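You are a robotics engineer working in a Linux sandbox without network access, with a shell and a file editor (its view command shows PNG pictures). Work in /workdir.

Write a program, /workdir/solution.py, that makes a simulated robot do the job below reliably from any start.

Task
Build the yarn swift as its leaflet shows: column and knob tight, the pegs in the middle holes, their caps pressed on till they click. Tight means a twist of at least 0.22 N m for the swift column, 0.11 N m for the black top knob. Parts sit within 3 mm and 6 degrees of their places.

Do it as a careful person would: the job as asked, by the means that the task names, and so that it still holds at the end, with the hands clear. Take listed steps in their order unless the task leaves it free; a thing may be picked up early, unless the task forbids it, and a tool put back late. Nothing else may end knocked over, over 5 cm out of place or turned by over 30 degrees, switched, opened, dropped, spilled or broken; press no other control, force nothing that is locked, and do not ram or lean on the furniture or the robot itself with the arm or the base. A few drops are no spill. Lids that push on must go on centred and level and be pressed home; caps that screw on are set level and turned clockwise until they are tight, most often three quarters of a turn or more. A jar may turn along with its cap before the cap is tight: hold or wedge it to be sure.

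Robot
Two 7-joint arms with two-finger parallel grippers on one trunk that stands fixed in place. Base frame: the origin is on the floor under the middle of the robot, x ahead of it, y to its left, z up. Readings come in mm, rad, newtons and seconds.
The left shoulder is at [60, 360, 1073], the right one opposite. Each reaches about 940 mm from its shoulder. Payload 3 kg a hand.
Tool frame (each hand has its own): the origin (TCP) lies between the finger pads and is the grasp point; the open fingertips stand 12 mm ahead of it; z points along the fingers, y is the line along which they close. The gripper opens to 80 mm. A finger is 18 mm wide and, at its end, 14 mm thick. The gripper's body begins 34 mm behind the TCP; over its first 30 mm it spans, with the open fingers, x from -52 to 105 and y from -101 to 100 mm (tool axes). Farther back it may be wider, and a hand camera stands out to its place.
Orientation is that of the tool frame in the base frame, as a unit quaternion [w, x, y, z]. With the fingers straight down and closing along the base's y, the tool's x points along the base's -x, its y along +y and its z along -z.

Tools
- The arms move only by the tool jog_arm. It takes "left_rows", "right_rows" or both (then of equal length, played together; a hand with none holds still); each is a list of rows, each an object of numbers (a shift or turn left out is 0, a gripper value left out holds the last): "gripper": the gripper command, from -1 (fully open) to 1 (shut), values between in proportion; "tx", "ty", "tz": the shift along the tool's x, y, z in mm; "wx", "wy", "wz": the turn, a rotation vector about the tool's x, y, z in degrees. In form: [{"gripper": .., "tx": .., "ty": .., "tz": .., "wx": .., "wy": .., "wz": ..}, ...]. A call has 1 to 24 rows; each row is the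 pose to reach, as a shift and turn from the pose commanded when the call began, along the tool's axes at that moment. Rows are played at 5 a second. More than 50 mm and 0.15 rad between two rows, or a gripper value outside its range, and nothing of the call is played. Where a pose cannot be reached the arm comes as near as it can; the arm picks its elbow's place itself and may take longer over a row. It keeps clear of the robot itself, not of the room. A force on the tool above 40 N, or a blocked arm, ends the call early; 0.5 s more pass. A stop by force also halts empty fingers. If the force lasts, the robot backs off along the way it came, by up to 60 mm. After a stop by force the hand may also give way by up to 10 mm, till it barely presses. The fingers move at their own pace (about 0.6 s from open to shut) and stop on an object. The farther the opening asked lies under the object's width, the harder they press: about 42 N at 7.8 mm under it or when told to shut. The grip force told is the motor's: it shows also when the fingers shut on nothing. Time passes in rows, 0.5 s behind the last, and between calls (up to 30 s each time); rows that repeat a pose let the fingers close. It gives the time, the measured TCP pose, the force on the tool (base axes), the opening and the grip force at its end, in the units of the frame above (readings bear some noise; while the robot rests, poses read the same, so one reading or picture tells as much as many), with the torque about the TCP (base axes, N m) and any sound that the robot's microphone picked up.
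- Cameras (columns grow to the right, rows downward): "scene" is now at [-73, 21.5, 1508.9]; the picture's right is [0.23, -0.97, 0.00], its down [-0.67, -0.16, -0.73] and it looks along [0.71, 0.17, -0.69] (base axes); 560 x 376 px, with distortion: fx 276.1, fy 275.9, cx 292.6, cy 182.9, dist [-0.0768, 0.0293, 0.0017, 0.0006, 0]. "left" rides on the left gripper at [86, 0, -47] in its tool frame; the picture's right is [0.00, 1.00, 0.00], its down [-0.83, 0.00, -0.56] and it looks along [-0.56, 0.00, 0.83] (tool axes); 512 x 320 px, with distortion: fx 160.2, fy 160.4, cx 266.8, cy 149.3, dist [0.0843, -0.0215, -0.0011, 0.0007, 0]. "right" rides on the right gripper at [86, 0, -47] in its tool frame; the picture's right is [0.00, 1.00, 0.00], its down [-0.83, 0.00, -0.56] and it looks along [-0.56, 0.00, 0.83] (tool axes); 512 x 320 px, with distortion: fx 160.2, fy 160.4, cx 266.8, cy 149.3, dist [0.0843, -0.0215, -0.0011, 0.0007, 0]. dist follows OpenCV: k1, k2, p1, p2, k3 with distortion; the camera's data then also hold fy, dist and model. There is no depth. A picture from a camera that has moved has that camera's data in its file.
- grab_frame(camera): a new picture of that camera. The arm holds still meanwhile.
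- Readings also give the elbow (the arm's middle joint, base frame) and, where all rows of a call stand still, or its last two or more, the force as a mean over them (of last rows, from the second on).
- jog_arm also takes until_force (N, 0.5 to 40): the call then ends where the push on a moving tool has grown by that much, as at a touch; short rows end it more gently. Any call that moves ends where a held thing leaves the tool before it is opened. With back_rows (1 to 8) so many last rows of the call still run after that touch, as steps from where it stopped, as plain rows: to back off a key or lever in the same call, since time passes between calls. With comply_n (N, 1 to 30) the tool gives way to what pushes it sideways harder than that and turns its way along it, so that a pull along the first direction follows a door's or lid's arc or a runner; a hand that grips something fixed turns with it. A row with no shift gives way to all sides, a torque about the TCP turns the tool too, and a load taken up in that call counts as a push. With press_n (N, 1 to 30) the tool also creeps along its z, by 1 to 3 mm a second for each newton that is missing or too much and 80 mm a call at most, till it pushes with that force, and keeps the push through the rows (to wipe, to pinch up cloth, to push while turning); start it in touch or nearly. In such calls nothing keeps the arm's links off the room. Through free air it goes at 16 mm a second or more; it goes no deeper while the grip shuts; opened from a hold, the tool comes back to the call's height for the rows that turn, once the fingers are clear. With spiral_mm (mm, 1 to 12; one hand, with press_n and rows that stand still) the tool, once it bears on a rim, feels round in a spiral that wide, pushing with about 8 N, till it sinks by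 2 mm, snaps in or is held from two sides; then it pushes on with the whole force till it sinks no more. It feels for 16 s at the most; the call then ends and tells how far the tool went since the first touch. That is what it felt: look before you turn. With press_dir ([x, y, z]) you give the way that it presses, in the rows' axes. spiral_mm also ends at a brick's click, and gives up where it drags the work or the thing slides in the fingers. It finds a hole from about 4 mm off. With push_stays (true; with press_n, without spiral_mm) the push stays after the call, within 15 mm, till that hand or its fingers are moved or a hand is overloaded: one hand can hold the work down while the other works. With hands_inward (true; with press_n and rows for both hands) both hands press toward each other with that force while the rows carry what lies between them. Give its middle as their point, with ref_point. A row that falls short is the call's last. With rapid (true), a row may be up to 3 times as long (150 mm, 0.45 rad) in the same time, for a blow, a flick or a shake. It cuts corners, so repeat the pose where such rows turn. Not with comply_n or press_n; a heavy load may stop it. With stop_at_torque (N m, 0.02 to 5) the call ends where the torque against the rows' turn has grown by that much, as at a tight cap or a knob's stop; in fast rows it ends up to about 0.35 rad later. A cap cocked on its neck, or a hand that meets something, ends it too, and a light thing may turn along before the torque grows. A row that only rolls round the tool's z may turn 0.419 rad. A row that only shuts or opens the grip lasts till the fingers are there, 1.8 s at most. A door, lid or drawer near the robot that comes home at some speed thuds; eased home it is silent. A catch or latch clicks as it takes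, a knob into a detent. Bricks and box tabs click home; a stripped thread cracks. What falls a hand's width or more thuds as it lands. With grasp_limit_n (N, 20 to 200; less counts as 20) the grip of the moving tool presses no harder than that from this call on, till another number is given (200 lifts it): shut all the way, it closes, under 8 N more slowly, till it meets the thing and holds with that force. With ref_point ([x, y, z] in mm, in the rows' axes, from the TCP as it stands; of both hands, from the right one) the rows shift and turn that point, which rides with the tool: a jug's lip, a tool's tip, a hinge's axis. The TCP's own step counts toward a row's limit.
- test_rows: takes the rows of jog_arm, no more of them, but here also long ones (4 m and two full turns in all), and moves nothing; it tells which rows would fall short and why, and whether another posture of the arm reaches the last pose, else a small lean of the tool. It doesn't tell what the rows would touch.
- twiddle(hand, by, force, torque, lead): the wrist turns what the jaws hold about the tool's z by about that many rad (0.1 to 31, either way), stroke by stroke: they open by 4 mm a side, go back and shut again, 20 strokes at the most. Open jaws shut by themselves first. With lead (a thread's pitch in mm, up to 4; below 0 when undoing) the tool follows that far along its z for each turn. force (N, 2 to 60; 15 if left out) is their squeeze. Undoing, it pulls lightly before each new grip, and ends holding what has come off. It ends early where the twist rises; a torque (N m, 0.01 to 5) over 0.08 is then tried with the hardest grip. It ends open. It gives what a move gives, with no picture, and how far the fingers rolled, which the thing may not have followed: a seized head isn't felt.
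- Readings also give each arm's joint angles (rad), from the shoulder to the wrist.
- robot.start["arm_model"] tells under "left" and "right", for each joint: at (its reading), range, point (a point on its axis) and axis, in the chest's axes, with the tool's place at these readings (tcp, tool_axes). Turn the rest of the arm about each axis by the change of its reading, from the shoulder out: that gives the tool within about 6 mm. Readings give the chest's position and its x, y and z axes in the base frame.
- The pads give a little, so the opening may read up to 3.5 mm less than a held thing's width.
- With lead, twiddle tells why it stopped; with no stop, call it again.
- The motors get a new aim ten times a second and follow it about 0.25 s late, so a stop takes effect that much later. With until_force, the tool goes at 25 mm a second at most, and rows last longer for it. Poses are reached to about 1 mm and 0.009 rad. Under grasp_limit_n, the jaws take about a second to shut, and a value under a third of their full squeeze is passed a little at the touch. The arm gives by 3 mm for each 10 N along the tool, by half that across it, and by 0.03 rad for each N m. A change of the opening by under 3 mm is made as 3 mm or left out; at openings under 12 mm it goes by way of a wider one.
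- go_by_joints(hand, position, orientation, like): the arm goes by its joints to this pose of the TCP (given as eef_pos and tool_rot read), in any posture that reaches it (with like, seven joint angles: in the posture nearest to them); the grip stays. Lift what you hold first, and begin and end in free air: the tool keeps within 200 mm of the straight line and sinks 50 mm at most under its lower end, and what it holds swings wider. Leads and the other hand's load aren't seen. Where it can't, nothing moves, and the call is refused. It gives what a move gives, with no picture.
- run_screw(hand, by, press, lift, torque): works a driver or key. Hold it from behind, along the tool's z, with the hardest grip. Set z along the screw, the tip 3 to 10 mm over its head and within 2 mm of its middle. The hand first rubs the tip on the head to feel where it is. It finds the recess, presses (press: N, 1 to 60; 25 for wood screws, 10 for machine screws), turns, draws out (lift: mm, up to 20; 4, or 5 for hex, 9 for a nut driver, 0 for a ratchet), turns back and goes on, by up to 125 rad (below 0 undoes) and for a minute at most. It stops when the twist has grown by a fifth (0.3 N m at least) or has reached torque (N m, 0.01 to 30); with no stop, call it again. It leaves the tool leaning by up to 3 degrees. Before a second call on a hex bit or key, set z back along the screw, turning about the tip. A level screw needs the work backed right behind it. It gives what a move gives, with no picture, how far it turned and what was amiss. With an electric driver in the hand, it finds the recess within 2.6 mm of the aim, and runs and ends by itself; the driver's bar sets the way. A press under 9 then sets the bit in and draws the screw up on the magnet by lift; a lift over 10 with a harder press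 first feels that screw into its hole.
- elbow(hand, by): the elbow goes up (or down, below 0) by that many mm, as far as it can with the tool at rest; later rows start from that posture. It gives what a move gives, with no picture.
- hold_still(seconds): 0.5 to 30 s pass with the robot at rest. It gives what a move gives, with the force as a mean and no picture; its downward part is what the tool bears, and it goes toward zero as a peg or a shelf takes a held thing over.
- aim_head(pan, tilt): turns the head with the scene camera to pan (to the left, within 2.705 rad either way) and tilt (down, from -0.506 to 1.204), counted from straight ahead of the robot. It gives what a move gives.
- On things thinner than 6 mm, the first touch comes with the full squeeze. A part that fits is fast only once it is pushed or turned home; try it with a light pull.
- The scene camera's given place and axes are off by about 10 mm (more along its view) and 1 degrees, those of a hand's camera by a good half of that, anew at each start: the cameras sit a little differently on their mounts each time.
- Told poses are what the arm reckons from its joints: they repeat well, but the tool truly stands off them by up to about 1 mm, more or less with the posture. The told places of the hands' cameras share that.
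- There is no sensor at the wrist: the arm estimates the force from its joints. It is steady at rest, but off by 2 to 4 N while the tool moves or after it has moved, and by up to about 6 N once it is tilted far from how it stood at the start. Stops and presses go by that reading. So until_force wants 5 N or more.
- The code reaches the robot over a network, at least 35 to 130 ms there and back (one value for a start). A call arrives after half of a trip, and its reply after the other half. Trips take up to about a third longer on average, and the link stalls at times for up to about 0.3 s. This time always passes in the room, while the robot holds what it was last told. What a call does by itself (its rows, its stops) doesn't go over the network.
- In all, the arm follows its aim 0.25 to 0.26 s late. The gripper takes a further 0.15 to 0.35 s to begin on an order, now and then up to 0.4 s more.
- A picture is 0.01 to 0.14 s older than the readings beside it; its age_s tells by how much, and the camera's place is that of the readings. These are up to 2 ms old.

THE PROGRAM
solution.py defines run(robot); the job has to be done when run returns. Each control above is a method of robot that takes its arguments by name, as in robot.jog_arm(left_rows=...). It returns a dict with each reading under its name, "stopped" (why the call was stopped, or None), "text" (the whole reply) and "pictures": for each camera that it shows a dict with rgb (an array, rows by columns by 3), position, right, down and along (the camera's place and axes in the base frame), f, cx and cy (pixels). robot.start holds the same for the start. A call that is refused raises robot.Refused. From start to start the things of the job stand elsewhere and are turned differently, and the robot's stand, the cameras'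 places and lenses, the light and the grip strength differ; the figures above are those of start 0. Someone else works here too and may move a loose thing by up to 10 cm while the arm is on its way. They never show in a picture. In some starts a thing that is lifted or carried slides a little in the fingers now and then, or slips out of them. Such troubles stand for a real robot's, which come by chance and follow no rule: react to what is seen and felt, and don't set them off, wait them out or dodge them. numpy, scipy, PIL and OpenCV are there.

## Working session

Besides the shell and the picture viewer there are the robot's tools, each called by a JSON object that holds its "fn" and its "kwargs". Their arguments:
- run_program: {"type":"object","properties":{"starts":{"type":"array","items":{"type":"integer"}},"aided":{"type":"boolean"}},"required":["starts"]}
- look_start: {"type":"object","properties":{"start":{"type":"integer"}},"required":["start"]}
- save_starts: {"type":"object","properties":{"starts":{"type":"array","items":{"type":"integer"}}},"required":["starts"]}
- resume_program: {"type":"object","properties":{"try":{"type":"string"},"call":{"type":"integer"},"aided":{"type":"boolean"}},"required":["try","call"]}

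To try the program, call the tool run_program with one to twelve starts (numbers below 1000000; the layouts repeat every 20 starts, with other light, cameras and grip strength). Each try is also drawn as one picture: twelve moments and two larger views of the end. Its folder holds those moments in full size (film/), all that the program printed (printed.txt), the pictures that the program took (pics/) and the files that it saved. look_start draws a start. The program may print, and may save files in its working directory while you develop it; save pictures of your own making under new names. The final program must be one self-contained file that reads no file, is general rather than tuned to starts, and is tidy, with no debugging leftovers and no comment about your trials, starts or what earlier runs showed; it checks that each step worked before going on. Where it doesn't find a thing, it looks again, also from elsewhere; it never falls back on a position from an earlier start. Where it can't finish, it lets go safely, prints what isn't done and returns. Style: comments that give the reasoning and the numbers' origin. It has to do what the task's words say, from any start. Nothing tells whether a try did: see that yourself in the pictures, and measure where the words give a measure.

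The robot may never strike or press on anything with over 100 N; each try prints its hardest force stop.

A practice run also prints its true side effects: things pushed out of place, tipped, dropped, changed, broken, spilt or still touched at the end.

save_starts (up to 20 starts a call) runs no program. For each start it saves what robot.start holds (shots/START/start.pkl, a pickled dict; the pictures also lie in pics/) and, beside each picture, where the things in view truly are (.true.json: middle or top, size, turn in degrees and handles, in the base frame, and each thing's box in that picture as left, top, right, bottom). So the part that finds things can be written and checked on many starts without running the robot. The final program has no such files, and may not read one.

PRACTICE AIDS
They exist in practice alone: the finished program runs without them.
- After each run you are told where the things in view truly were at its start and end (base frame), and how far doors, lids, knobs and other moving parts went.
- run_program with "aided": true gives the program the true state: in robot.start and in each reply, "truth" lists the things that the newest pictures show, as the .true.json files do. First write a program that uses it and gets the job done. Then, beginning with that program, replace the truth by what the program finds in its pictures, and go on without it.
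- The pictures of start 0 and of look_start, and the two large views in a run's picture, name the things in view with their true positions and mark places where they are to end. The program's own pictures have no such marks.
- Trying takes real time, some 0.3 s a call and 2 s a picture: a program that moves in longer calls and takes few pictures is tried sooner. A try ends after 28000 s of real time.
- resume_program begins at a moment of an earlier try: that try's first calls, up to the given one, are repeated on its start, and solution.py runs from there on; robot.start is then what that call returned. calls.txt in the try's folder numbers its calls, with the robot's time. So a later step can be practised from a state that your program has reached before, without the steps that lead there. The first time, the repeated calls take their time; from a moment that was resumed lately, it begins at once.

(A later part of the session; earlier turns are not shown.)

```bash
cd /workdir && cat src/a_head.py src/b_parts.py src/c_view.py
```

```text
"""Builds the yarn swift in the order of its leaflet.

Lengths are in mm and angles in rad.  A pose is a 4x4 matrix in the robot's base frame.
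"""
import itertools
import math
from dataclasses import dataclass

import cv2
import numpy as np
from scipy.spatial.transform import Rotation

HANDS = ("left", "right")
UP = np.array([0.0, 0.0, 1.0])
DEG = math.pi / 180

# The bench, measured in rectified pictures.  Its frame has the origin at the front right
# corner of the top, x toward the wall and y to the left.
TABLE_Z = 745.0
TABLE_DEPTH, TABLE_WIDTH = 500.0, 670.0
LEAFLET_X, LEAFLET_Y, LEAFLET_LEAN, LEAFLET_LENGTH = 371.0, (139.0, 561.0), 14 * DEG, 308.0


class Trouble(Exception):
    """A step did not work out; the message says what was seen or felt."""


# ---------------------------------------------------------------------------- geometry

def unit(v):
    return v / (np.linalg.norm(v, axis=-1, keepdims=True) + 1e-12)


def dot(a, b):
    return (a * b).sum(-1, keepdims=True)


def heading(angle):
    return np.array([math.cos(angle), math.sin(angle), 0.0])


def wrap(angle, period=2 * math.pi):
    return (angle + period / 2) % period - period / 2


def rot(vector):
    """Rotation matrix of a rotation vector."""
    return cv2.Rodrigues(np.asarray(vector, float))[0]


def rotvec(matrix):
    return Rotation.from_matrix(matrix[:3, :3]).as_rotvec()


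def pose(position=(0, 0, 0), rotation=None):
    m = np.eye(4)
    m[:3, 3] = position
    if rotation is not None:
        m[:3, :3] = rotation
    return m


def flat(x, y, yaw=0.0, z=TABLE_Z):
    """Pose of something that stands upright."""
    return pose((x, y, z), rot(UP * yaw))


def inv(m):
    return pose(-m[:3, :3].T @ m[:3, 3], m[:3, :3].T)


def apply(m, points):
    return np.asarray(points, float) @ m[:3, :3].T + m[:3, 3]


def shifted(m, shift):
    return pose(m[:3, 3] + shift, m[:3, :3])


def raised(m, height):
    return shifted(m, UP * height)


def yaw_of(m):
    return math.atan2(m[1, 0], m[0, 0])


def tilt_of(m):
    return math.acos(np.clip(m[2, 2], -1, 1))


def apart(a, b):
    """Level distance between two poses."""
    return float(np.linalg.norm(a[:2, 3] - b[:2, 3]))


# ---------------------------------------------------------------------------- the parts

class Shape:
    """Samples of a part's edges, to be matched with pictures, and the solids that it is made
    of.  The origin lies under its middle; a bar runs along x."""

    def __init__(self):
        self.rows, self.solids = [], []

    def edges(self, points, tangents, first, second, marked=False, coloured=True):
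        """Samples between two faces with these normals.  They show where one face is turned
        away; `marked` ones, such as the rim of a dark hole, show anyway."""
        # Corners are rounded off, and at the bottom they also fade into the part's shadow.
        bevel = -0.35 if marked else np.where(points[..., 2:] == 0, 0.8, 0.2)
        points = points - bevel * unit(first + second)
        columns = np.broadcast_arrays(points, tangents, first, second, [marked, coloured, 0.0])
        self.rows.append(np.stack(columns, -2).reshape(-1, 5, 3))
        table = np.concatenate(self.rows)
        self.points, self.tangents, self.first, self.second = table[:, :4].transpose(1, 0, 2)
        self.marked, self.coloured = table[:, 4, :2].T > 0

    def lathe(self, profile, x=0.0, coloured=True):
        """Adds an upright round piece from its (radius, height) profile, bottom first."""
        turn = np.arange(32) * math.pi / 16
        out, before, after = (np.array([heading(a + d) for a in turn])
                              for d in (0, -math.pi / 32, math.pi / 32))
        around, centre = np.cross(UP, out), np.array([x, 0.0, 0.0])
        profile = np.array([(0, profile[0][1]), *profile, (0, profile[-1][1])], float)
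        ways = unit(np.diff(profile, axis=0))
        for k in range(1, len(ways)):
            (r, z), (end_r, end_z), (a, b), (c, d) = *profile[k:k + 2], *ways[k - 1:k + 1]
            if a * d - b * c > 0:
                self.edges(centre + r * out + z * UP, around, b * out - a * UP, d * out - c * UP,
                           coloured=coloured)
            if end_z > z:
                for along in spaced(end_z - z, 2.5):
                    self.edges(centre + (r + along * c / d) * out + (z + along) * UP,
                               c * out + d * UP, d * before - c * UP, d * after - c * UP,
                               coloured=coloured)
                r = (r + end_r) / 2
                self.solids.append((centre + (-r, -r, z), centre + (r, r, end_z), True))
        return self

    def bar(self, length, width, height, notch=0.0):
        """Adds a bar with a half-deep notch that wide, on top or (below 0) underneath."""
        end, side, gap = length / 2, width / 2, abs(notch) / 2
        outline = [(-end, 0), (end, 0), (end, height), (-end, height)]
        if notch:
            level = height if notch > 0 else 0
            cut = [(gap, level), (gap, height / 2), (-gap, height / 2), (-gap, level)]
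            outline = (outline[:3] + cut + outline[3:] if notch > 0
                       else outline[:1] + cut[::-1] + outline[1:])
            floor = height / 2 * (notch < 0)
            self.solids.append(((-gap, -side, floor), (gap, side, floor + height / 2), False))
        self.solids += [((-end, -side, 0), (-gap, side, height), False),
                        ((gap, -side, 0), (end, side, height), False)]
        corners, y = np.insert(np.array(outline, float), 1, 0, axis=1), np.array([0, 1.0, 0])
        steps = np.roll(corners, -1, 0) - corners
        normals = np.cross(unit(steps), -y)
        for k, corner in enumerate(corners):
            if np.dot(steps[k], normals[k - 1]) < 0:
                self.edges(corner + np.outer(spaced(width, 4) - side, y), y, normals[k - 1],
                           normals[k])
            line = corner + np.outer(spaced(np.linalg.norm(steps[k]), 6), unit(steps[k]))
            for sign in (1, -1):
                self.edges(line + sign * side * y, unit(steps[k]), sign * y, normals[k])
        return self

    def holes(self, radius, height, *places):
        out = np.array([heading(a) for a in np.arange(12) * math.pi / 6])
        for x in places:
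            self.edges((x, 0, height) + radius * out, np.cross(UP, out), UP, -out, marked=True)
        return self

    def rim(self, *corners):
        """Adds the edges of a level top, clockwise from corner to corner."""
        corners = np.insert(np.array(corners, float), 2, 0, axis=1)
        for corner, step in zip(corners, np.diff(corners, axis=0)):
            line = corner + np.outer(spaced(np.linalg.norm(step), 8), unit(step))
            self.edges(line, unit(step), UP, np.cross(UP, unit(step)), marked=True)
        return self


def spaced(length, step):
    count = max(1, round(length / step))
    return (np.arange(count) + 0.5) * length / count


@dataclass(eq=False)
class Kind:
    name: str
    shape: Shape
    colour: str
    size: tuple          # length, width, height
    grip_height: float   # of the TCP over the part's bottom
    grip_width: float

    @property
    def is_bar(self):
        return self.size[0] > 100


# Sizes were measured in calibrated close pictures.  The fingertips stand 12 ahead of the TCP,
# so a grip height of 12.7 takes a flat part with the tips just off the table.  The bars that
# lap over another one are held high, since the tips come down on that other bar.
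HOLE_PLACES = [side * x for x in (85, 115, 145) for side in (1, -1)]
PEG_CIRCLE, RACK_PITCH = 115.0, 42.0
RACK_HOLES = RACK_PITCH * np.array([-1.5, -0.5, 0.5, 1.5])
STUDDED_FOOT = Kind("studded foot", Shape().bar(240, 36, 22, 37).lathe([(4, 11), (4, 34)],
                                                                       coloured=False),
                    "orange", (240, 36, 22), 15, 36)
CROSS_FOOT = Kind("cross foot", Shape().bar(240, 36, 22, -37).holes(4.5, 22, 0),
                  "orange", (240, 36, 22), 23, 36)
COLUMN = Kind("column", Shape().lathe([(17, 0), (17, 12), (13, 22), (13, 28), (17, 37), (17, 40)])
              .lathe([(5, 40), (5, 71), (3, 71), (3, 80)], coloured=False),
              "brown", (34, 34, 80), 58, 10)
RING = Kind("white ring", Shape().lathe([(16, 0), (16, 6)]).holes(5.4, 6, 0),
            "white", (32, 32, 6), 12.7, 32)
PALE_ARM = Kind("pale arm", Shape().bar(320, 26, 20, 26.8).holes(4.4, 20, *HOLE_PLACES)
                .holes(5.4, 10, 0), "pale", (320, 26, 20), 12.7, 26)
DARK_ARM = Kind("dark arm", Shape().bar(320, 26, 20, -26.8).holes(4.4, 20, *HOLE_PLACES)
                .holes(5.4, 20, 0), "brown", (320, 26, 20), 20, 26)
WASHER = Kind("brass washer", Shape().lathe([(12, 0), (12, 4)]).holes(5.4, 4, 0),
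              "brass", (24, 24, 4), 12.5, 24)
KNOB = Kind("black knob", Shape().lathe([(11.4, 0), (11.4, 10), (15.8, 14), (15.8, 22), (11, 25)]),
            "black", (32, 32, 25), 22, 32)
PEG = Kind("peg", Shape().lathe([(4, 0), (4, 12), (7, 12), (7, 71.7), (4, 71.7), (4, 80)]),
           "pale", (14, 14, 80), 57, 14)
CAP = Kind("green cap", Shape().lathe([(11, 0), (12, 3), (12, 12), (9.5, 16), (6.5, 18)]),
           "green", (24, 24, 18), 13, 24)
RACK = Kind("peg rack", Shape().bar(168, 30, 18), "orange", (168, 30, 18), 0, 0)
LEAFLET = Kind("leaflet", Shape().bar(4, 422, 308), None, (4, 422, 308), 0, 0)
BENCH = Kind("bench", Shape().rim((450, 0), (0, 0), (0, TABLE_WIDTH), (450, TABLE_WIDTH)),
             None, (TABLE_DEPTH, TABLE_WIDTH, 0), 0, 0)


@dataclass(eq=False)
class Thing:
    kind: Kind
    pose: np.ndarray

    @property
    def place(self):
        return self.pose[:3, 3]


# ---------------------------------------------------------------------------- pictures

# Nominal seat of a hand's camera in the tool frame (columns: right, down, along).
_S, _C = math.sin(34.2 * DEG), math.cos(34.2 * DEG)
NOMINAL_MOUNT = pose((85.9, 0, -47.5), np.array([[0, 1, 0], [-_C, 0, -_S], [-_S, 0, _C]]).T)

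# Spread, and then usual values, of log(R/G), log(G/B) and log brightness, all against the
# bench's grey top.  Brass looks different where it glares.
COLOURS = {"white": ((0.04, 0.05, 0.18), (0.02, -0.01, 0.55)),
           "pale": ((0.06, 0.07, 0.3), (0.13, 0.22, 0.3)),
           "orange": ((0.09, 0.11, 0.3), (0.46, 0.49, -0.25)),
           "brown": ((0.09, 0.09, 0.35), (0.4, 0.26, -0.85)),
           "brass": ((0.08, 0.16, 0.4), (0.27, 0.78, -0.35), (0.12, 0.45, 0.3)),
           "black": ((0.07, 0.09, 0.42), (0.02, 0.0, -1.8)),
           "green": ((0.1, 0.13, 0.45), (-0.33, 0.52, -0.55))}


def segments_hit_box(start, ends, low, high, is_round=False):
    """Which segments from one start to many ends pass through an axis-aligned box, or through
    the upright cylinder inside it."""
    step = ends - start + 1e-9
    a, b = (low - start) / step, (high - start) / step
    near, far = np.minimum(a, b).T, np.maximum(a, b).T
    enter = np.maximum(np.maximum(near[0], near[1]), np.maximum(near[2], 0))
    leave = np.minimum(np.minimum(far[0], far[1]), np.minimum(far[2], 1))
    hit = enter < leave
    if is_round:
        start, step = (start - np.add(low, high) / 2)[:2], step[..., :2]
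        nearest = np.clip(-(step @ start) / (step ** 2).sum(-1), enter, leave)
        hit &= np.linalg.norm(start + nearest[..., None] * step, axis=-1) < (high[0] - low[0]) / 2
    return hit


class View:
    """One picture and where it was taken from.  A hand's camera is placed by the tool's pose
    and the hand's calibrated mount, so a better mount corrects older pictures too."""

    def __init__(self, picture, hand=None):
        self.rgb = picture["rgb"].astype(np.float32)
        self.lens = (picture["f"], picture.get("fy", picture["f"]), picture["cx"], picture["cy"])
        self.dist = tuple(picture.get("dist", (0, 0, 0, 0, 0)))
        self.hand, self.tones, self.colours = hand, None, {}
        if hand is None:
            axes = np.array([picture[k] for k in ("right", "down", "along")]).T
            self.camera, self.own = pose(picture["position"], axes), np.zeros(self.rgb.shape[:2])
        else:
            self.tool, self.opening = hand.pose.copy(), hand.opening
            self.remount()

    def remount(self):
        """Places the camera and masks the gripper's own fingers and palm."""
        self.camera, self.own = self.tool @ self.hand.mount, np.zeros(self.rgb.shape[:2], np.uint8)
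        half = self.opening / 2
        pieces = [((-22, 22), (y, y + 25), (-70, -33)) for y in range(0, 100, 25)]
        pieces += [((-10, 10), (half - 0.5, half + 16), (-8, 13)),
                   ((-11, 11), (half + 1, half + 24), (-22, -6)),
                   ((-12, 12), (half, half + 28), (-40, -20))]
        for piece, side in itertools.product(pieces, (1, -1)):
            corners = np.array(list(itertools.product(*piece))) * (1, side, 1)
            uv = self.project(apply(self.tool, corners))[0].round().astype(np.int32)
            cv2.fillConvexPoly(self.own, cv2.convexHull(uv), 1)

    def project(self, points):
        """Pixels of points in the room, and which of them the picture shows."""
        (fx, fy, cx, cy), (k1, k2, p1, p2, k3) = self.lens, self.dist
        q = (points - self.camera[:3, 3]) @ self.camera[:3, :3]
        depth = np.maximum(q[..., 2], 5.0)
        x, y = q[..., 0] / depth, q[..., 1] / depth
        # The lens model folds back beyond about 60 degrees off the axis.
        r2 = np.minimum(x * x + y * y, 2.9)
        bend = 1 + r2 * (k1 + r2 * (k2 + r2 * k3))
        u = (x * bend + 2 * p1 * x * y + p2 * (r2 + 2 * x * x)) * fx + cx
        v = (y * bend + p1 * (r2 + 2 * y * y) + 2 * p2 * x * y) * fy + cy
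        rows, columns = self.own.shape
        shown = (q[..., 2] > 10) & (r2 < 2.9) & (u > 2) & (v > 2) & (u < columns - 3) & (v < rows - 3)
        shown &= self.own[(v * shown).astype(int), (u * shown).astype(int)] == 0
        return np.stack([u, v], -1), shown

    def sample(self, uv, image=None):
        uv = np.clip(uv, -9, 2000).astype(np.float32)
        return cv2.remap(self.rgb if image is None else image, uv[..., 0], uv[..., 1],
                         cv2.INTER_LINEAR, borderMode=cv2.BORDER_REPLICATE)

    def balance(self, bench):
        """Takes the bench's grey top as the reference for exposure and colour cast: that is the
        less reddish half of what shows within its outline."""
        light = np.log(self.rgb + 8)
        tones = np.stack([light[..., 0] - light[..., 1], light[..., 1] - light[..., 2],
                          light.mean(-1)], -1)
        top, valid = self.rectify(plane_grid(bench, (10, 360), (10, 660), 6), tones)
        top = top[valid] if valid.sum() > 30 else tones.reshape(-1, 3)
        self.tones = tones - np.median(top[top[:, 0] < np.percentile(top[:, 0], 45)], 0)
        return self

    def likeness(self, colour):
        """How well each pixel fits a colour: 1 within one spread of it, 0 from five on."""
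        if colour not in self.colours:
            spread, *middles = np.array(COLOURS[colour], np.float32)
            off = np.min([np.linalg.norm((self.tones - m) / spread, axis=-1) for m in middles], 0)
            self.colours[colour] = np.clip((5 - off) / 4, 0, 1)
        return self.colours[colour]

    def rectify(self, points, image=None):
        """The picture resampled at a grid of points, and where that is valid."""
        uv, shown = self.project(points)
        return self.sample(uv, image), shown


def plane_grid(frame, x_range, y_range, step, height=0.0):
    """Points on a level plane of a frame; rows follow its x and columns its y."""
    x, y = np.meshgrid(np.arange(*x_range, step), np.arange(*y_range, step), indexing="ij")
    return apply(frame, np.stack([x, y, np.full_like(x, height, float)], -1))
```

```bash
cd /workdir && cat src/d_fit.py src/e_table.py src/f_find.py
```

```text
# ---------------------------------------------------------------------------- fitting shapes

def hidden_by(thing, eye, points, grow):
    """Which points a thing, grown by so much, hides from the eye."""
    into = inv(thing.pose)
    eye, points = apply(into, eye), apply(into, points)
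    hidden = np.zeros(len(points), bool)
    length, width, height = thing.kind.size
    near = segments_hit_box(eye, points, (-length / 2 - grow, -width / 2 - grow, -grow),
                            (length / 2 + grow, width / 2 + grow, height + 12 + grow))
    if near.any():
        for low, high, is_round in thing.kind.shape.solids:
            hidden[near] |= segments_hit_box(eye, points[near], np.subtract(low, grow),
                                             np.add(high, grow), is_round)
    return hidden


def may_hide(scene, eye, thing):
    """The other things that come near enough to the line of sight to hide some of a thing."""
    others = [t for t in scene if t is not thing]
    centres = np.array([t.place + t.pose[:3, 2] * t.kind.size[2] / 2 for t in [thing, *others]]) - eye
    radii = np.array([math.hypot(*t.kind.size) / 2 for t in [thing, *others]])
    along = np.clip(centres @ centres[0] / (centres[0] @ centres[0]), 0, 1)
    near = np.linalg.norm(centres - along[:, None] * centres[0], axis=1) < radii + radii[0]
    return itertools.compress(others, near[1:])


class Outline:
    """The edge samples of a thing that should show in a view: where they are in the room and
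    in the picture, and which way is out of the thing there."""

    def __init__(self, view, thing, scene):
        shape, eye, turn = thing.kind.shape, view.camera[:3, 3], thing.pose[:3, :3].T
        sight = unit(apply(inv(thing.pose), eye) - shape.points)
        first, second = dot(sight, shape.first)[:, 0], dot(sight, shape.second)[:, 0]
        index = np.flatnonzero(np.where(shape.marked, first > 0.25, first * second < 0))
        points = apply(thing.pose, shape.points[index])
        out = unit(shape.first + shape.second)[index] @ turn
        uv, keep = view.project(points)
        if keep.any():
            keep &= ~hidden_by(thing, eye, points + 1.3 * out, 0.0)
            for other in may_hide(scene, eye, thing):
                keep &= ~hidden_by(other, eye, points + 2.2 * out, 0.7)
        index, out = index[keep], out[keep]
        self.view, self.colour, self.points, self.uv = view, thing.kind.colour, points[keep], uv[keep]
        self.coloured, self.marked = shape.coloured[index], shape.marked[index]
        # How the picture's point moves with the point in the room, in pixels per mm.
        nearby = view.project(self.points[:, None] + np.eye(3) / 4)[0]
        self.slope = 4 * (nearby - self.uv[:, None]).transpose(0, 2, 1)
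        out[self.marked] = shape.second[index][self.marked] @ turn
        along, out = (np.einsum("nij,nj->ni", self.slope, v)
                      for v in (shape.tangents[index] @ turn, out))
        across = unit(along)[:, ::-1] * (1, -1)
        self.normal = across * np.sign(dot(across, out))

    def profiles(self, steps, image=None):
        """The picture along a short line out through each sample."""
        line = self.uv[:, None] + steps[:, None] * self.normal[:, None]
        along = (self.normal[:, ::-1] * (1, -1))[:, None]
        return sum(self.view.sample(line + k * along, image) for k in (-1, 0, 1)) / 3

    def measure(self, reach):
        """How far out of the drawn outline the picture's edge lies, and a weight for that.
        From afar the edge is where the part's colour ends; near by, it is the steepest change."""
        if reach > 3 and self.colour:
            steps = np.arange(-reach - 3, reach + 3.01, 0.5)
            total = np.cumsum(self.profiles(steps, self.view.likeness(self.colour)), 1)
            change = (2 * total[:, 5:-5] - total[:, :-10] - total[:, 10:]).clip(0) / 5
            steps, faint = steps[5:-5] + 0.25, 0.3
            change *= (self.coloured & ~self.marked)[:, None]
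        else:
            steps = np.arange(-reach - 1, reach + 1.01, 0.25)
            profile = self.profiles(steps)
            change = np.linalg.norm(profile[:, 6:] - profile[:, :-6], axis=2)
            steps, faint = steps[3:-3], 6 + 0.12 * profile.mean((1, 2))
        middle = change[:, 1:-1]
        peak = (middle >= change[:, :-2]) & (middle > change[:, 2:])
        best = (middle * peak * np.exp(-0.5 * (steps[1:-1] / (0.8 * reach)) ** 2)).argmax(1)
        rows = np.arange(len(best))
        a, b, c = (change[rows, best + k] for k in range(3))
        between = np.clip((a - c) / (a - 2 * b + c - 1e-6), -2, 2) * (steps[1] - steps[0]) / 2
        return steps[best + 1] + between, peak[rows, best] * b ** 2 / (b ** 2 + faint ** 2)


def support(views, thing, scene):
    """How well the pictures bear a thing out (0 to 1), and how many pixels of its outline they
    should show: edges where it ends, and its colour just inside them."""
    edges = tint = seen = 0.0
    for view in views:
        outline = Outline(view, thing, scene)
        if len(outline.uv):
            # Near views count more: they show more pixels of it.
            share = view.lens[0] / np.linalg.norm(outline.points - view.camera[:3, 3], axis=1)
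            offset, weight = outline.measure(2)
            inside = outline.profiles(np.array([-1.8]), view.likeness(outline.colour))[:, 0]
            edges += share @ (weight * np.exp(-0.5 * (offset / 0.8) ** 2))
            tint += share @ np.where(outline.coloured, inside, 0.7)
            seen += share.sum()
    return edges * tint / (seen + 4) ** 2, seen


def moved(m, step, frame):
    """A pose after a shift and turn given in some frame."""
    return frame @ pose(step[:3], rot(step[3:])) @ inv(frame) @ m


def levers(outline, frame):
    """Outward motion of the outline's pixels for each shift and turn in a frame."""
    push = np.einsum("ni,nij->nj", outline.normal, outline.slope) @ frame[:3, :3]
    return np.hstack([push, np.cross(apply(inv(frame), outline.points), push)])


def adjust(views, groups, scene, play, hand=None, reaches=(3, 2, 2, 1.5)):
    """Moves rigid groups of things till their outlines lie on the pictures' edges.  `play` is
    how far each may be off, as three shifts and three turns in its first thing's frame.  With
    a hand, its camera's mount is fitted as well.  Returns what doubt is left, in that form."""
    mount_play = np.array([6, 6, 6, DEG, DEG, DEG]) * (hand is not None)
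    # The last unknown is how much blur fattens every outline, in pixels.
    scale = np.concatenate([*[play] * len(groups), mount_play, [0.15]])
    total = np.zeros(len(scale))
    for reach in reaches:
        rows, offsets, weights = [np.zeros((0, len(scale)))], [[]], [[]]
        for view, (k, group) in itertools.product(views, enumerate(groups)):
            for thing in group:
                outline = Outline(view, thing, scene)
                if len(outline.uv):
                    row = np.zeros((len(outline.uv), len(scale)))
                    row[:, 6 * k:6 * k + 6] = levers(outline, group[0].pose)
                    row[:, -7:-1] = -levers(outline, view.camera) * (view.hand is hand)
                    row[:, -1] = 1
                    offset, weight = outline.measure(reach)
                    rows.append(row * scale)
                    offsets.append(offset)
                    weights.append(weight)
        rows, offsets, weights = map(np.concatenate, (rows, offsets, weights))
        total[-1], step = 0, np.zeros(len(scale))
        for spread in (reach, reach / 2, reach / 4, reach / 4):
            # Edges scatter by about 0.2 px, but neighbours err alike: 0.5 px allows for that.
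            weight = weights / (1 + ((offsets - rows @ step) / spread) ** 2) ** 2 / 0.5 ** 2
            normal = (rows.T * weight) @ rows + np.eye(len(scale))
            step = np.linalg.solve(normal, rows.T @ (weight * offsets) - total)
        total += step
        step *= scale
        for k, group in enumerate(groups):
            frame = group[0].pose
            for thing in group:
                thing.pose = moved(thing.pose, step[6 * k:6 * k + 6], frame)
        if hand is not None:
            hand.mount = moved(hand.mount, step[-7:-1], hand.mount)
            for view in views:
                view.remount()
    return (np.sqrt(np.diag(np.linalg.inv(normal))) * scale)[:6]


# ---------------------------------------------------------------------------- finding the bench

def bench_candidates(views, count=3):
    """Likeliest poses of the bench, with their scores.  The pictures are flattened onto the
    top's plane, where its front and side edges and the leaflet's foot form a known figure."""
    step, half = 5.0, 900.0
    centre = np.array([700.0, 100.0])
    grid = plane_grid(flat(*centre), (-half, half), (-half, half), step)
    size = grid.shape[0]
    fields, cover = np.zeros((size, size, 5), np.float32), np.zeros((size, size), np.float32)
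    for view in views:
        image, valid = view.rectify(grid, cv2.GaussianBlur(np.log(view.rgb + 12), (0, 0), 0.7))
        valid = cv2.erode(valid.astype(np.uint8), np.ones((3, 3))).astype(np.float32)
        gx, gy = (cv2.Sobel(image, cv2.CV_32F, *d).mean(-1) / 8 for d in ((0, 1), (1, 0)))
        # Faint and strong edges count nearly alike: the light varies a great deal.
        power = gx * gx + gy * gy + 0.025 ** 2
        grey = np.exp(-(np.ptp(image, axis=-1) / 0.35) ** 2) * 0.025 ** 2 / power
        layers = [(gx * gx - gy * gy) / power, 2 * gx * gy / power,
                  gx / np.sqrt(power + 0.06 ** 2), gy / np.sqrt(power + 0.06 ** 2), grey]
        fields += np.stack(layers, -1) * valid[..., None]
        cover += valid
    fields /= np.maximum(cover, 1.5)[..., None]

    def mean_over(image, x_range, y_range):
        """For each place of the bench's corner, the mean over a box of the bench's frame."""
        (x0, x1), (y0, y1) = ([int(round(v / step)) for v in r] for r in (x_range, y_range))
        mean = cv2.blur(image, (y1 - y0 + 1, x1 - x0 + 1), anchor=(0, 0),
                        borderType=cv2.BORDER_CONSTANT)
        return np.roll(mean, (-x0, -y0), (0, 1))

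    found = []
    for yaw in np.arange(-70, 70.1, 1.5) * DEG:
        c, s = math.cos(yaw), math.sin(yaw)
        middle = size / 2
        warp = np.array([[c, s, middle * (1 - c - s)], [-s, c, middle * (1 - c + s)]])
        f = [cv2.warpAffine(fields[..., k], warp, (size, size), flags=cv2.WARP_INVERSE_MAP
                            | cv2.INTER_LINEAR) for k in range(5)]
        across = f[0] * math.cos(2 * yaw) + f[1] * math.sin(2 * yaw)
        front, side = (cv2.blur(m, (3, 3)) for m in (across, -across))
        foot = cv2.blur(f[2] * c + f[3] * s, (3, 3))
        score = (mean_over(front, (0, 0), (0, TABLE_WIDTH))
                 + 2 * mean_over(foot, (LEAFLET_X, LEAFLET_X), LEAFLET_Y)
                 + mean_over(side, (0, 450), (0, 0))
                 + mean_over(side, (0, 450), (TABLE_WIDTH, TABLE_WIDTH))
                 + mean_over(f[4], (10, LEAFLET_X - 10), (10, TABLE_WIDTH - 10)))
        score = score[:-int(TABLE_DEPTH / step), :-int(TABLE_WIDTH / step)]
        i, j = np.unravel_index(score.argmax(), score.shape)
        corner = centre + rot(UP * yaw)[:2, :2] @ (np.array([i, j]) * step - half)
        found.append((float(score[i, j]), flat(*corner, yaw)))
    best = []
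    for score, frame in sorted(found, key=lambda item: -item[0]):
        if all(apart(frame, other) > 90 for _, other in best):
            best.append((score, frame))
    return best[:count]


# ---------------------------------------------------------------------------- finding the parts

LYING_FLAT = np.array([6, 6, 0, 0, 0, 4 * DEG])   # the play of a thing on the bench
FROM_AFAR = (8, 5, 3, 2, 1.5)                     # search reaches of a fit, in pixels


def leaflet_on(frame, lean):
    return Thing(LEAFLET, frame @ pose((LEAFLET_X + 1, sum(LEAFLET_Y) / 2, 0), rot((0, lean, 0))))


def footprint(kind, step=6.0):
    """Points all over the ground that a part covers, in its own frame."""
    length, width, _ = kind.size
    x, y = (np.linspace(-s / 2, s / 2, math.ceil(s / step) + 1) for s in (length, width))
    points = np.array([(a, b, 0.0) for a in x for b in y])
    if not kind.is_bar:
        points *= (width / 2 / np.maximum(np.linalg.norm(points, axis=1), width / 2))[:, None]
    return points


def overlaps(thing, other, depth=3.0):
    """Whether two things would stand in each other by more than that."""
    if abs(thing.place[2] - other.place[2]) > 30:
        return False
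    points = apply(inv(other.pose) @ thing.pose, footprint(thing.kind))[:, :2]
    half = np.array(other.kind.size[:2]) / 2 - depth
    if other.kind.is_bar:
        return bool((np.abs(points) < half).all(1).any())
    return bool((np.linalg.norm(points, axis=1) < half[0]).any())


def guesses(views, bench, kind, count):
    """Places where a part's colour stands out in its size and form, once the pictures are
    flattened onto planes through that part."""
    step, start = 3.0, -30.0
    length, width, height = kind.size
    total = cover = 0.0
    for level in {COLUMN: (8, 22, 36), PEG: (35, 55, 75)}.get(kind, [0.8 * height]):
        grid = plane_grid(bench.frame, (start, TABLE_DEPTH + 10), (start, TABLE_WIDTH + 30), step,
                          level)
        for view in views:
            image, valid = view.rectify(grid, view.likeness(kind.colour))
            valid[valid] = ~hidden_by(bench.leaflet, view.camera[:3, 3], grid[valid], 2.0)
            weight = valid / dot(*[grid - view.camera[:3, 3]] * 2)[..., 0]
            total, cover = total + weight * image, cover + weight
    mean = (total / (cover + 1e-6)).astype(np.float32)
    span = math.ceil((length / 2 + 12) / step)
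    x, y = np.mgrid[-span:span + 1, -span:span + 1] * step
    yaws = np.arange(0, 180, 3) * DEG if kind.is_bar else [0.0]
    scores = []
    for yaw in yaws:
        c, s = math.cos(yaw), math.sin(yaw)
        beyond = (np.maximum(np.abs(c * x + s * y) - length / 2, np.abs(c * y - s * x) - width / 2)
                  if kind.is_bar else np.hypot(x, y) - width / 2)
        inner, outer = beyond < -1, (beyond > 2) & (beyond < 11)
        scores.append(cv2.filter2D(mean, -1, inner / inner.sum() - outer / outer.sum()))
    score, yaw = np.max(scores, 0), np.take(yaws, np.argmax(scores, 0))
    score[:, int((TABLE_WIDTH + 12 - start) / step):] = 0    # the neighbour's table
    peaks = np.argwhere((score == cv2.dilate(score, np.ones((9, 9)))) & (score > 0.04))
    peaks = sorted(map(tuple, peaks), key=lambda peak: -score[peak])[:count]
    return [Thing(kind, bench.frame @ flat(*(start + step * np.array(peak)), yaw[peak], 0))
            for peak in peaks]


def nearest_views(views, thing, count=5):
    shown = [view for view in views if view.project(thing.place[None])[1][0]]
    return sorted(shown, key=lambda view: math.dist(view.camera[:3, 3], thing.place))[:count]


def find(views, bench, kinds, scene):
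    """Looks for one part of each listed kind that stands free on the bench.  All guesses are
    fitted and compete, so that a place goes to the kind that explains it best."""
    rated = []
    for kind in dict.fromkeys(kinds):
        for thing in guesses(views, bench, kind, kinds.count(kind) + (3 if kind.is_bar else 7)):
            if not any(overlaps(thing, other, 6.0) for other in scene):
                near = nearest_views(views, thing)
                adjust(near, [[thing]], scene, LYING_FLAT, reaches=FROM_AFAR)
                rated.append((*support(near, thing, scene), thing))
    found, wanted = [], list(kinds)
    for score, seen, thing in sorted(rated, key=lambda item: -item[0]):
        free = not any(overlaps(thing, other) for other in scene + found)
        if thing.kind in wanted and score > 0.25 and seen > 8 and free:
            wanted.remove(thing.kind)
            found.append(thing)
    return found


def find_rack(views, bench, scene):
    """The rack with its four pegs, or nothing.  The pegs hide much of it, so it is found by
    them: any two neighbours in the row leave three ways to place it."""
    tips = guesses(views, bench, PEG, 14)
    rated = []
    for a, b in itertools.combinations(tips, 2):
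        step = b.place - a.place
        if abs(np.linalg.norm(step) - RACK_PITCH) < 7:
            for middle in (a.place + k * step for k in (-0.5, 0.5, 1.5)):
                rack = Thing(RACK, flat(*middle[:2], math.atan2(step[1], step[0])))
                pegs = [Thing(PEG, rack.pose @ pose((x, 0, 6))) for x in RACK_HOLES]
                votes = sum(min(apart(peg.pose, tip.pose) for tip in tips) < 9 for peg in pegs)
                if (not any(overlaps(rack, other) for other in scene)
                        and all(apart(rack.pose, group[0].pose) > 9 for _, group in rated)):
                    rated.append((votes, [rack, *pegs]))
    best, best_score = [], 0.25
    for _, group in sorted(rated, key=lambda item: -item[0])[:4]:
        near = nearest_views(views, group[0], 7)
        adjust(near, [group], scene + group, LYING_FLAT, reaches=FROM_AFAR)
        score = min(support(near, thing, scene + group)[0] for thing in group[1:])
        if score > best_score:
            best, best_score = group, score
    return best
```

```bash
cd /workdir && cat src/g_arm.py src/h_room.py src/j_survey.py
```

```text
# ---------------------------------------------------------------------------- the arms

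DOWN = np.diag([-1.0, 1.0, -1.0])
# From the arm model: shoulder to elbow, elbow to wrist, wrist to the tool's axis, along that
# axis to the TCP, and the angle between the elbow-wrist line and the forearm's own axis.
UPPER_ARM, FOREARM, WRIST_OFFSET, TOOL_LENGTH, FOREARM_KINK = 326.6, 392.8, 88.0, 207.0, 0.211
ROLL_MIDDLE, ROLL_HALF_RANGE = -0.785, 2.862
ROW_TURN, ROW_ROLL = 0.14, 0.40    # just under jog_arm's limits for one row


def tool_pose(position, yaw, tilt=0.0):
    """Fingers down with the camera facing along `yaw`; a positive tilt raises the camera."""
    return pose(position, rot(UP * yaw) @ rot((0, tilt, 0)) @ DOWN)


def yaw_and_lean(m):
    """A tool's orientation as a turn about the vertical and then a lean (rotation vector)."""
    axis = np.cross(-UP, m[:3, 2])
    lean = unit(axis) * math.atan2(np.linalg.norm(axis), -m[2, 2])
    level = rot(-lean) @ m[:3, :3]
    return math.atan2(-level[1, 0], -level[0, 0]), lean


@dataclass
class Posture:
    wrist: np.ndarray
    elbow: np.ndarray
    wrist_axis: np.ndarray
    slack: np.ndarray    # how far the arm is from being stretched
    bend: np.ndarray
    roll: np.ndarray     # from the middle of the last joint's range

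    def possible(self, slack):
        return ((self.slack > slack) & (self.slack < 480) & (self.bend > -0.4) & (self.bend < 2.8)
                & (np.abs(self.roll) < ROLL_HALF_RANGE - 0.2))


class Hand:
    """One arm: what it can reach, its readings and its elementary moves."""

    def __init__(self, robot, name):
        self.robot, self.name = robot, name
        self.side = 1 if name == "left" else -1
        self.shoulder = np.array([60.0, 360.0 * self.side, 1073.0])
        self.mount = NOMINAL_MOUNT.copy()
        self.read(robot.start)
        self.aim = self.pose.copy()    # the commanded pose, from which jog_arm's rows count

    def posture(self, poses):
        """Wrist and elbow places, the wrist's axis, its bend and the last joint's roll, with
        the elbow up."""
        x, z = poses[..., :3, 0], poses[..., :3, 2]
        flange = poses[..., :3, 3] - TOOL_LENGTH * z - self.shoulder
        offset = in_plane = unit(np.cross(z, np.cross(UP, unit(flange * (1, 1, 0)))))
        for _ in range(3):
            wrist = flange - WRIST_OFFSET * offset
            span, along = np.linalg.norm(wrist, axis=-1, keepdims=True), unit(wrist)
            up = unit(UP - along[..., 2:] * along)
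            angle = np.arccos(np.clip((FOREARM ** 2 + span ** 2 - UPPER_ARM ** 2)
                                      / (2 * FOREARM * span), -1, 1))
            axis = np.cos(angle + FOREARM_KINK) * along - np.sin(angle + FOREARM_KINK) * up
            across = axis - dot(axis, z) * z
            sign = np.where(dot(across, in_plane) < 0, -1, 1)
            offset = unit(sign * across + 0.1 * in_plane)
        elbow = wrist - FOREARM * (np.cos(angle) * along - np.sin(angle) * up)
        bend = sign * np.arccos(np.clip(dot(axis, z), -1, 1))
        roll = self.side * np.arctan2(dot(np.cross(offset, x), z), -dot(offset, x))
        return Posture(wrist + self.shoulder, elbow + self.shoulder, np.cross(offset, z),
                       UPPER_ARM + FOREARM - span[..., 0], bend[..., 0],
                       wrap(roll[..., 0] - ROLL_MIDDLE))

    def reaches(self, poses, slack=0.0):
        return self.posture(poses).possible(slack)

    def bearing(self, point):
        return math.atan2(point[1] - self.shoulder[1], point[0] - self.shoulder[0])

    def between(self, start, end, step, step_turn=ROW_TURN):
        """Poses along a straight move that eases in and out.  The hand turns the way round
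        that its last joint allows."""
        (yaw, lean), (end_yaw, end_lean) = yaw_and_lean(start), yaw_and_lean(end)
        rolls = self.posture(np.array([start, end])).roll
        expected = (self.side * (rolls[1] - rolls[0])
                    + wrap(self.bearing(end[:3, 3]) - self.bearing(start[:3, 3])))
        turn = expected + wrap(end_yaw - yaw - expected)
        shift = end[:3, 3] - start[:3, 3]
        rows = max(np.linalg.norm(shift) / step,
                   math.hypot(turn, np.linalg.norm(end_lean - lean)) / step_turn)
        steps = [1.0] if rows <= 0.5 else [0.5] + [1.0] * math.ceil(rows - 1) + [0.5]
        return [pose(start[:3, 3] + f * shift,
                     rot(lean + f * (end_lean - lean)) @ rot(UP * (yaw + f * turn)) @ DOWN)
                for f in np.cumsum(steps) / sum(steps)]

    def read(self, reply):
        w, *xyz = reply[self.name + "_tool_rot"]
        self.pose = pose(reply[self.name + "_eef_pos"], Rotation.from_quat([*xyz, w]).as_matrix())
        self.opening = reply[self.name + "_opening"]
        self.force = np.array(reply[self.name + "_ft_force"], float)
        self.twist = reply[self.name + "_wrist_torque"][2]
        self.elbow = np.array(reply[self.name + "_elbow"], float)
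        self.stopped, self.text = reply["stopped"], reply["text"]

    def send(self, rows, **options):
        self.read(self.robot.jog_arm(**{self.name + "_rows": rows}, **options))

    def play(self, poses, width=None, **options):
        """Goes through the poses; False if the robot stopped on the way."""
        while poses:
            # 21 rows keep the turn of one call under half a revolution.
            batch, poses = poses[:21], poses[21:]
            rows = []
            for step in inv(self.aim) @ np.array(batch):
                values = [*step[:3, 3], *rotvec(step) / DEG]
                rows.append(dict(zip(("tx", "ty", "tz", "wx", "wy", "wz"), map(float, values))))
            if width is not None:
                rows[0]["gripper"] = 1 - width / 40
            self.send(rows, **options)
            self.aim = self.pose.copy() if self.stopped else batch[-1]
            if self.stopped:
                return False
        return True

    def error(self, goal):
        """Distance from a pose, with a degree counted as a millimetre."""
        off = inv(goal) @ self.pose
        return max(np.linalg.norm(off[:3, 3]), np.linalg.norm(rotvec(off)) / DEG)

    def move(self, *goals, step=40.0, width=None, **options):
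        """A move through free air by straight legs; raises Trouble if it doesn't get there."""
        poses = []
        for start, end in zip((self.aim, *goals), goals):
            # The arm lags behind its aim; a row's rest at each corner keeps it from cutting across.
            if not np.allclose(start, end, atol=1e-3) or not poses:
                poses += poses[-1:] + self.between(start, end, step)
        for _ in range(3):
            if not self.play(poses, width, **options):
                raise Trouble(f"the {self.name} hand was stopped: {self.stopped}")
            if self.error(goals[-1]) < 2.0:
                # The arm rests within half a millimetre of its aim, either way, so leaning the
                # reckoned aim toward the readings averages both the scatter and the drift out.
                off = inv(self.aim) @ self.pose
                self.aim = self.aim @ pose(0.3 * off[:3, 3], rot(0.3 * rotvec(off)))
                return
            self.aim = self.pose.copy()
            poses = self.between(self.aim, goals[-1], min(step, 15.0))
            poses.append(poses[-1])
        raise Trouble(f"the {self.name} hand fell short by {self.error(goals[-1]):.0f} mm")

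    def roll(self, angle, advance=0.0, row=ROW_ROLL, **options):
        """Turns about the tool's axis (clockwise from above) and advances along it."""
        count = math.ceil(abs(angle) / row)
        self.send([{"wz": angle / DEG * k / count, "tz": advance * k / count}
                   for k in range(1, count + 1)], **options)
        self.aim = self.aim @ pose((0, 0, advance), rot(UP * angle))
        if self.stopped or "press_n" in options:
            self.aim = self.pose.copy()

    def grip(self, width=0.0, limit=200.0):
        self.send([{"gripper": 1 - width / 40}], grasp_limit_n=limit)

    def look(self):
        return View(self.robot.grab_frame(camera=self.name)["pictures"][self.name], self)


# ---------------------------------------------------------------------------- keeping clear

def box_points(xs, ys, zs):
    return np.array(list(itertools.product(xs, ys, zs)), float)


# Points on the gripper in the tool's frame: palm, its far corners, the plug on one side, and
# the camera with its bracket on the other.  The wrist and forearm are taken as balls.
BODY_POINTS = np.vstack([box_points((-21, -7, 7, 21), np.linspace(-101, 101, 17), (-34,)),
                         box_points((-24, 24), np.linspace(-101, 101, 13), (-70, -105)),
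                         box_points((-30, 30), (60, 93), (-145,)),
                         box_points((-53, -38), (-16, 0, 16), (-45, -77)),
                         box_points((36, 52), (-12, 0, 12), (-55,)),
                         box_points((66, 80, 95, 110), (-15, 0, 15), (-31, -68))])
FINGER_GAP, BODY_GAP, BALL = 3.0, 8.0, 56.0
CELL, MAP_X, MAP_Y = 2.5, (-250.0, 600.0), (-350.0, 950.0)


def finger_points(opening):
    half = opening / 2
    one = np.vstack([box_points((-9, -3, 3, 9), (half, half + 7, half + 14), (12,)),
                     box_points((-10, 0, 10), (half, half + 16), (0, -8)),
                     box_points((-11, 0, 11), (half + 22,), (-16,)),
                     box_points((-11, 0, 11), (half + 27,), (-26,))])
    return np.vstack([one, one * (1, -1, 1)])


class Bench:
    """The bench with what stands fixed round it, as height maps for fingers, body and balls:
    each obstacle is widened by the gap to be kept, plus the doubt about the bench's place."""

    def __init__(self, frame, leaflet, doubt):
        self.frame, self.leaflet = frame, leaflet
        grid = plane_grid(np.eye(4), MAP_X, MAP_Y, CELL)
        x, y = grid[..., 0], grid[..., 1]
        sheet = inv(frame) @ leaflet.pose
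        back, aside, _ = np.moveaxis(apply(inv(flat(*sheet[:2, 3], yaw_of(sheet), 0)), grid), -1, 0)
        slope = 1 / math.tan(max(tilt_of(sheet) - DEG, DEG))
        self.maps = []
        for gap, above in ((FINGER_GAP + doubt, 0), (BODY_GAP + doubt, 0), (BALL + doubt, BALL)):
            height = np.zeros(x.shape, np.float32)
            # The next table holds another kit, up to 115 high, and its own leaflet.
            height[y > TABLE_WIDTH + 24 - gap] = 120
            height[(y > TABLE_WIDTH + 62 - gap) & (x > 300 - gap)] = 330
            before = (np.abs(aside) < LEAFLET.size[1] / 2 + gap) & (back + 2 + gap > 0)
            height[before] = np.minimum((back[before] + 2 + gap) * slope, 310)
            height[x > TABLE_DEPTH + 5 - gap] = 2000    # the wall
            self.maps.append(height + above)


class Room:
    """The bench with some things on it.  Nothing is taken to overhang, so whatever is clear at
    a pose is also clear all the way up from it."""

    def __init__(self, bench, things):
        self.bench, self.into = bench, inv(bench.frame)
        self.maps = [height.copy() for height in bench.maps]
        pieces = []
        for thing in things:
            for low, high, is_round in thing.kind.shape.solids:
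                corners = apply(self.into @ thing.pose, box_points(*zip(low, high)))
                upright = is_round and tilt_of(thing.pose) < 0.2
                outline = corners.mean(0, keepdims=True) if upright else corners
                pieces.append((corners[:, 2].max(), outline[:, :2], upright * (high[0] - low[0]) / 2))
        # A ball's underside is followed in three steps.
        layers = (((FINGER_GAP, 0),), ((BODY_GAP, 0),), ((BALL, 33), (45, 47), (30, BALL)))
        for height, steps in zip(self.maps, layers):
            drawn = np.zeros_like(height)
            for top, outline, radius in sorted(((top + up, outline, radius + gap)
                                                for top, outline, radius in pieces
                                                for gap, up in steps), key=lambda p: p[0]):
                cells = ((outline - (MAP_X[0], MAP_Y[0]))[:, ::-1] / CELL * 16).astype(np.int32)
                if len(cells) == 1:
                    cv2.circle(drawn, cells[0].tolist(), int(radius / CELL * 16), top, -1, shift=4)
                else:
                    hull = cv2.convexHull(cells)
                    cv2.fillConvexPoly(drawn, hull, top, shift=4)
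                    cv2.polylines(drawn, [hull], True, top, round(2 * radius / CELL), shift=4)
            np.maximum(height, drawn, out=height)

    def headroom(self, points, layer):
        """Least height of each row of points (in the bench's frame) over what is under them."""
        height = self.maps[layer]
        i = np.clip(((points[..., 0] - MAP_X[0]) / CELL + 0.5).astype(int), 0, len(height) - 1)
        j = np.clip(((points[..., 1] - MAP_Y[0]) / CELL + 0.5).astype(int), 0, len(height[0]) - 1)
        return (points[..., 2] - height[i, j]).min(-1)

    def riding(self, poses, points, layer):
        """The same for points that ride on each of some poses."""
        m = self.into @ poses
        return self.headroom(points @ m[:, :3, :3].transpose(0, 2, 1) + m[:, None, :3, 3], layer)

    def clear(self, hand, poses, opening, slack=3.0, above=0.0, load=None):
        """Which tool poses a hand can take with that much room left under it and under the
        points of its load."""
        arm = hand.posture(poses)
        good = arm.possible(slack)
        # The wrist's housing and the forearm's bridge stand out to the arm's left.
        back = unit(arm.elbow - arm.wrist)
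        balls = [arm.wrist + a * arm.wrist_axis + b * back
                 for a, b in ((-10, 0), (30, 0), (75, 0), (60, 80), (60, 160), (0, 260))]
        balls += [poses[:, :3, 3] - z * poses[:, :3, 2] for z in (160, 210, 260)]
        good &= self.headroom(apply(self.into, np.stack(balls, 1)), 2) > above
        for points, layer, least in ((finger_points(opening), 0, above),
                                     (BODY_POINTS, 1, above + 5), (load, 1, above)):
            if points is not None:
                good[good] = self.riding(poses[good], points, layer) > least
        return good

    def route(self, hand, goal, opening, load=None):
        """Corners of a way for the hand: up, across as low as is clear, and down.  If the
        leaflet or the arm's reach forbids that, the way bends toward the front of the bench."""
        start = hand.aim
        lowest = max(min(start[2, 3], goal[2, 3]), TABLE_Z + 50)
        front = -self.bench.frame[:3, 0]
        for back, level in itertools.product((0, 50, 100, 160, 240), lowest + np.arange(0, 330, 22)):
            ends = [drawn_in(hand, raised(m, max(level - m[2, 3], 0))) for m in (start, goal)]
            bends = [shifted(m, back * front) for m in ends] if back else []
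            for corners in ([ends[0], *bends, ends[1]], [ends[0], *bends[:1], ends[1]],
                            [ends[0], *bends[1:], ends[1]])[:3 if back else 1]:
                way = [m for a, b in zip(corners, corners[1:]) for m in hand.between(a, b, 12, 0.07)]
                if self.clear(hand, np.array(corners[:1] + way), opening, 2.0, 18.0, load).all():
                    return corners + [goal]
        raise Trouble(f"no clear way for the {hand.name} hand")


def drawn_in(hand, m, slack=5.0):
    """The pose, pulled toward the shoulder as far as it takes to reach it."""
    for _ in range(3):
        short = max(slack - hand.posture(m).slack, 0)
        m = shifted(m, -1.05 * short * heading(hand.bearing(m[:3, 3])))
    return m


# ---------------------------------------------------------------------------- the survey

BARS = [CROSS_FOOT, STUDDED_FOOT, PALE_ARM, DARK_ARM]
SMALL_PARTS = [COLUMN, KNOB, RING, WASHER, CAP, CAP, CAP, CAP]
# Where each hand looks from, in the bench's frame: x, y, height and the camera's heading.
OVERVIEWS = {"left": ((90, 540, 230, 0), (110, 300, 230, 0), (260, 440, 180, 0)),
             "right": ((90, 230, 230, 0), (130, 20, 200, 0), (310, 60, 160, 10 * DEG))}
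MORE_VIEWS = [(x, y, 150, yaw * DEG) for yaw in (0, 80, -80) for x in (270, 120)
              for y in (70, 330, 590)]
UNSEEN = Kind("anything", Shape().bar(TABLE_DEPTH, TABLE_WIDTH, 95), None,
              (TABLE_DEPTH, TABLE_WIDTH, 95), 0, 0)


def parking(hand):
    """Beside the body, clear of the bench, of the other arm and of the head's view."""
    return tool_pose((360, 470 * hand.side, 1040), 0)


class Survey:
    """Finds the bench, calibrates the hands' cameras and finds every part."""

    def __init__(self, robot):
        self.robot = robot
        self.hands = [Hand(robot, name) for name in HANDS]
        self.bench, self.things, self.busy = None, [], None

    def scene(self):
        return [self.bench.leaflet, *self.things]

    def room(self, *left_out):
        return Room(self.bench, [t for t in self.things if t not in left_out])

    def unseen_room(self):
        """The room as it must be taken while any part may stand anywhere."""
        middle = self.bench.frame @ pose((TABLE_DEPTH / 2, TABLE_WIDTH / 2, 0))
        return Room(self.bench, self.things + [Thing(UNSEEN, middle)])

    def look(self, hand):
        return hand.look().balance(self.bench.frame)

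    def go(self, hand, goal, room, width=None, load=None, step=45.0):
        """Takes a hand to a pose, once the other one has made way."""
        if self.busy not in (None, hand):
            self.park(room)
        self.busy = hand
        corners = room.route(hand, goal, max(hand.opening, width or 0), load)
        hand.move(*corners, step=step, width=width)

    def park(self, room):
        if self.busy is not None:
            self.go(self.busy, parking(self.busy), room)
            self.busy = None

    def look_from(self, hand, x, y, height, yaw):
        """A picture from as near to this place as the hand can get; None if it can't."""
        room = self.unseen_room()
        goal = tool_pose(apply(self.bench.frame, (x, y, height)), yaw + yaw_of(self.bench.frame))
        goal = drawn_in(hand, goal, 25.0)
        for back, up in itertools.product((0, 30, 60, 100), (0, 30)):
            m = shifted(goal, up * UP - back * self.bench.frame[:3, 0])
            if room.clear(hand, m[None], 80, above=18.0)[0]:
                self.go(hand, m, room, 80)
                return [self.look(hand)]
        return []

    def find_bench(self):
        views = [View(self.robot.start["pictures"]["scene"])]
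        for hand in self.hands:
            views.append(View(self.robot.start["pictures"][hand.name], hand))
            hand.move(parking(hand), step=45.0)
        views[0] = View(self.robot.grab_frame(camera="scene")["pictures"]["scene"])
        score, frame = bench_candidates(views)[0]
        # Until the cameras are calibrated, the bench may be 30 mm off and the leaflet upright.
        self.bench = Bench(frame, leaflet_on(frame, 3 * DEG), 30.0)
        return score

    def calibrate(self, hand):
        """Fits the camera's mount.  As the wrist turns, a wrong mount makes the bars seem to
        move, and at a wrong height they seem too long or too short."""
        views = [v for place in OVERVIEWS[hand.name] for v in self.look_from(hand, *place)]
        frame, bars = self.bench.frame, []
        for kind in BARS:
            bars += [guess for guess in guesses(views, self.bench, kind, 3)
                     if not any(overlaps(guess, other) for other in bars)][:1]
        groups, scene = [[bar] for bar in bars], self.scene()
        adjust(views, groups, scene, 2 * LYING_FLAT, reaches=(8, 5))
        x, y = (170, 420) if hand.name == "left" else (170, 240)
        bearing = hand.bearing(apply(frame, (x, y, 0))) - yaw_of(frame)
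        for turn in (90, 0, -90, -180):
            views += self.look_from(hand, x, y, 130, bearing + hand.side * turn * DEG)
        adjust(views, groups, scene, 2 * LYING_FLAT, hand, (20, 14, 10, 7, 5, 3))
        return views

    def fit_bench(self, views):
        top, leaflet = Thing(BENCH, self.bench.frame), leaflet_on(self.bench.frame, 11 * DEG)
        scene = [leaflet, *self.things]
        adjust(views, [[top, leaflet]], scene, np.array([20, 20, 0, 0, 0, 3 * DEG]),
               reaches=(12, 8, 5, 3))
        adjust(views, [[leaflet]], scene, np.array([5, 8, 0, 0, 5 * DEG, DEG]),
               reaches=(12, 8, 5, 3, 2))
        adjust(views, [[top]], scene, LYING_FLAT)
        self.bench = Bench(top.pose, leaflet, 3.0)

    def find_parts(self, views):
        """Adds the parts that are still missing; returns the kinds that weren't found."""
        def missing(kinds):
            kinds = list(kinds)
            for thing in self.things:
                if thing.kind in kinds:
                    kinds.remove(thing.kind)
            return kinds

        self.things += find(views, self.bench, missing(BARS), self.scene())
        if missing([RACK]):
            self.things += find_rack(views, self.bench, self.scene())
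        self.things += find(views, self.bench, missing(SMALL_PARTS), self.scene())
        return missing([*BARS, RACK, *SMALL_PARTS])

    def survey(self):
        self.find_bench()
        views = []
        for hand in self.hands:
            views += self.calibrate(hand)
            self.fit_bench(views)
        missing = self.find_parts(views)
        for hand in self.hands:
            own = [view for view in views if view.hand is hand]
            groups = [[t] for t in self.things if t.kind is not RACK]
            adjust(own, groups, self.scene(), LYING_FLAT / 3, hand)
        return views, missing
```

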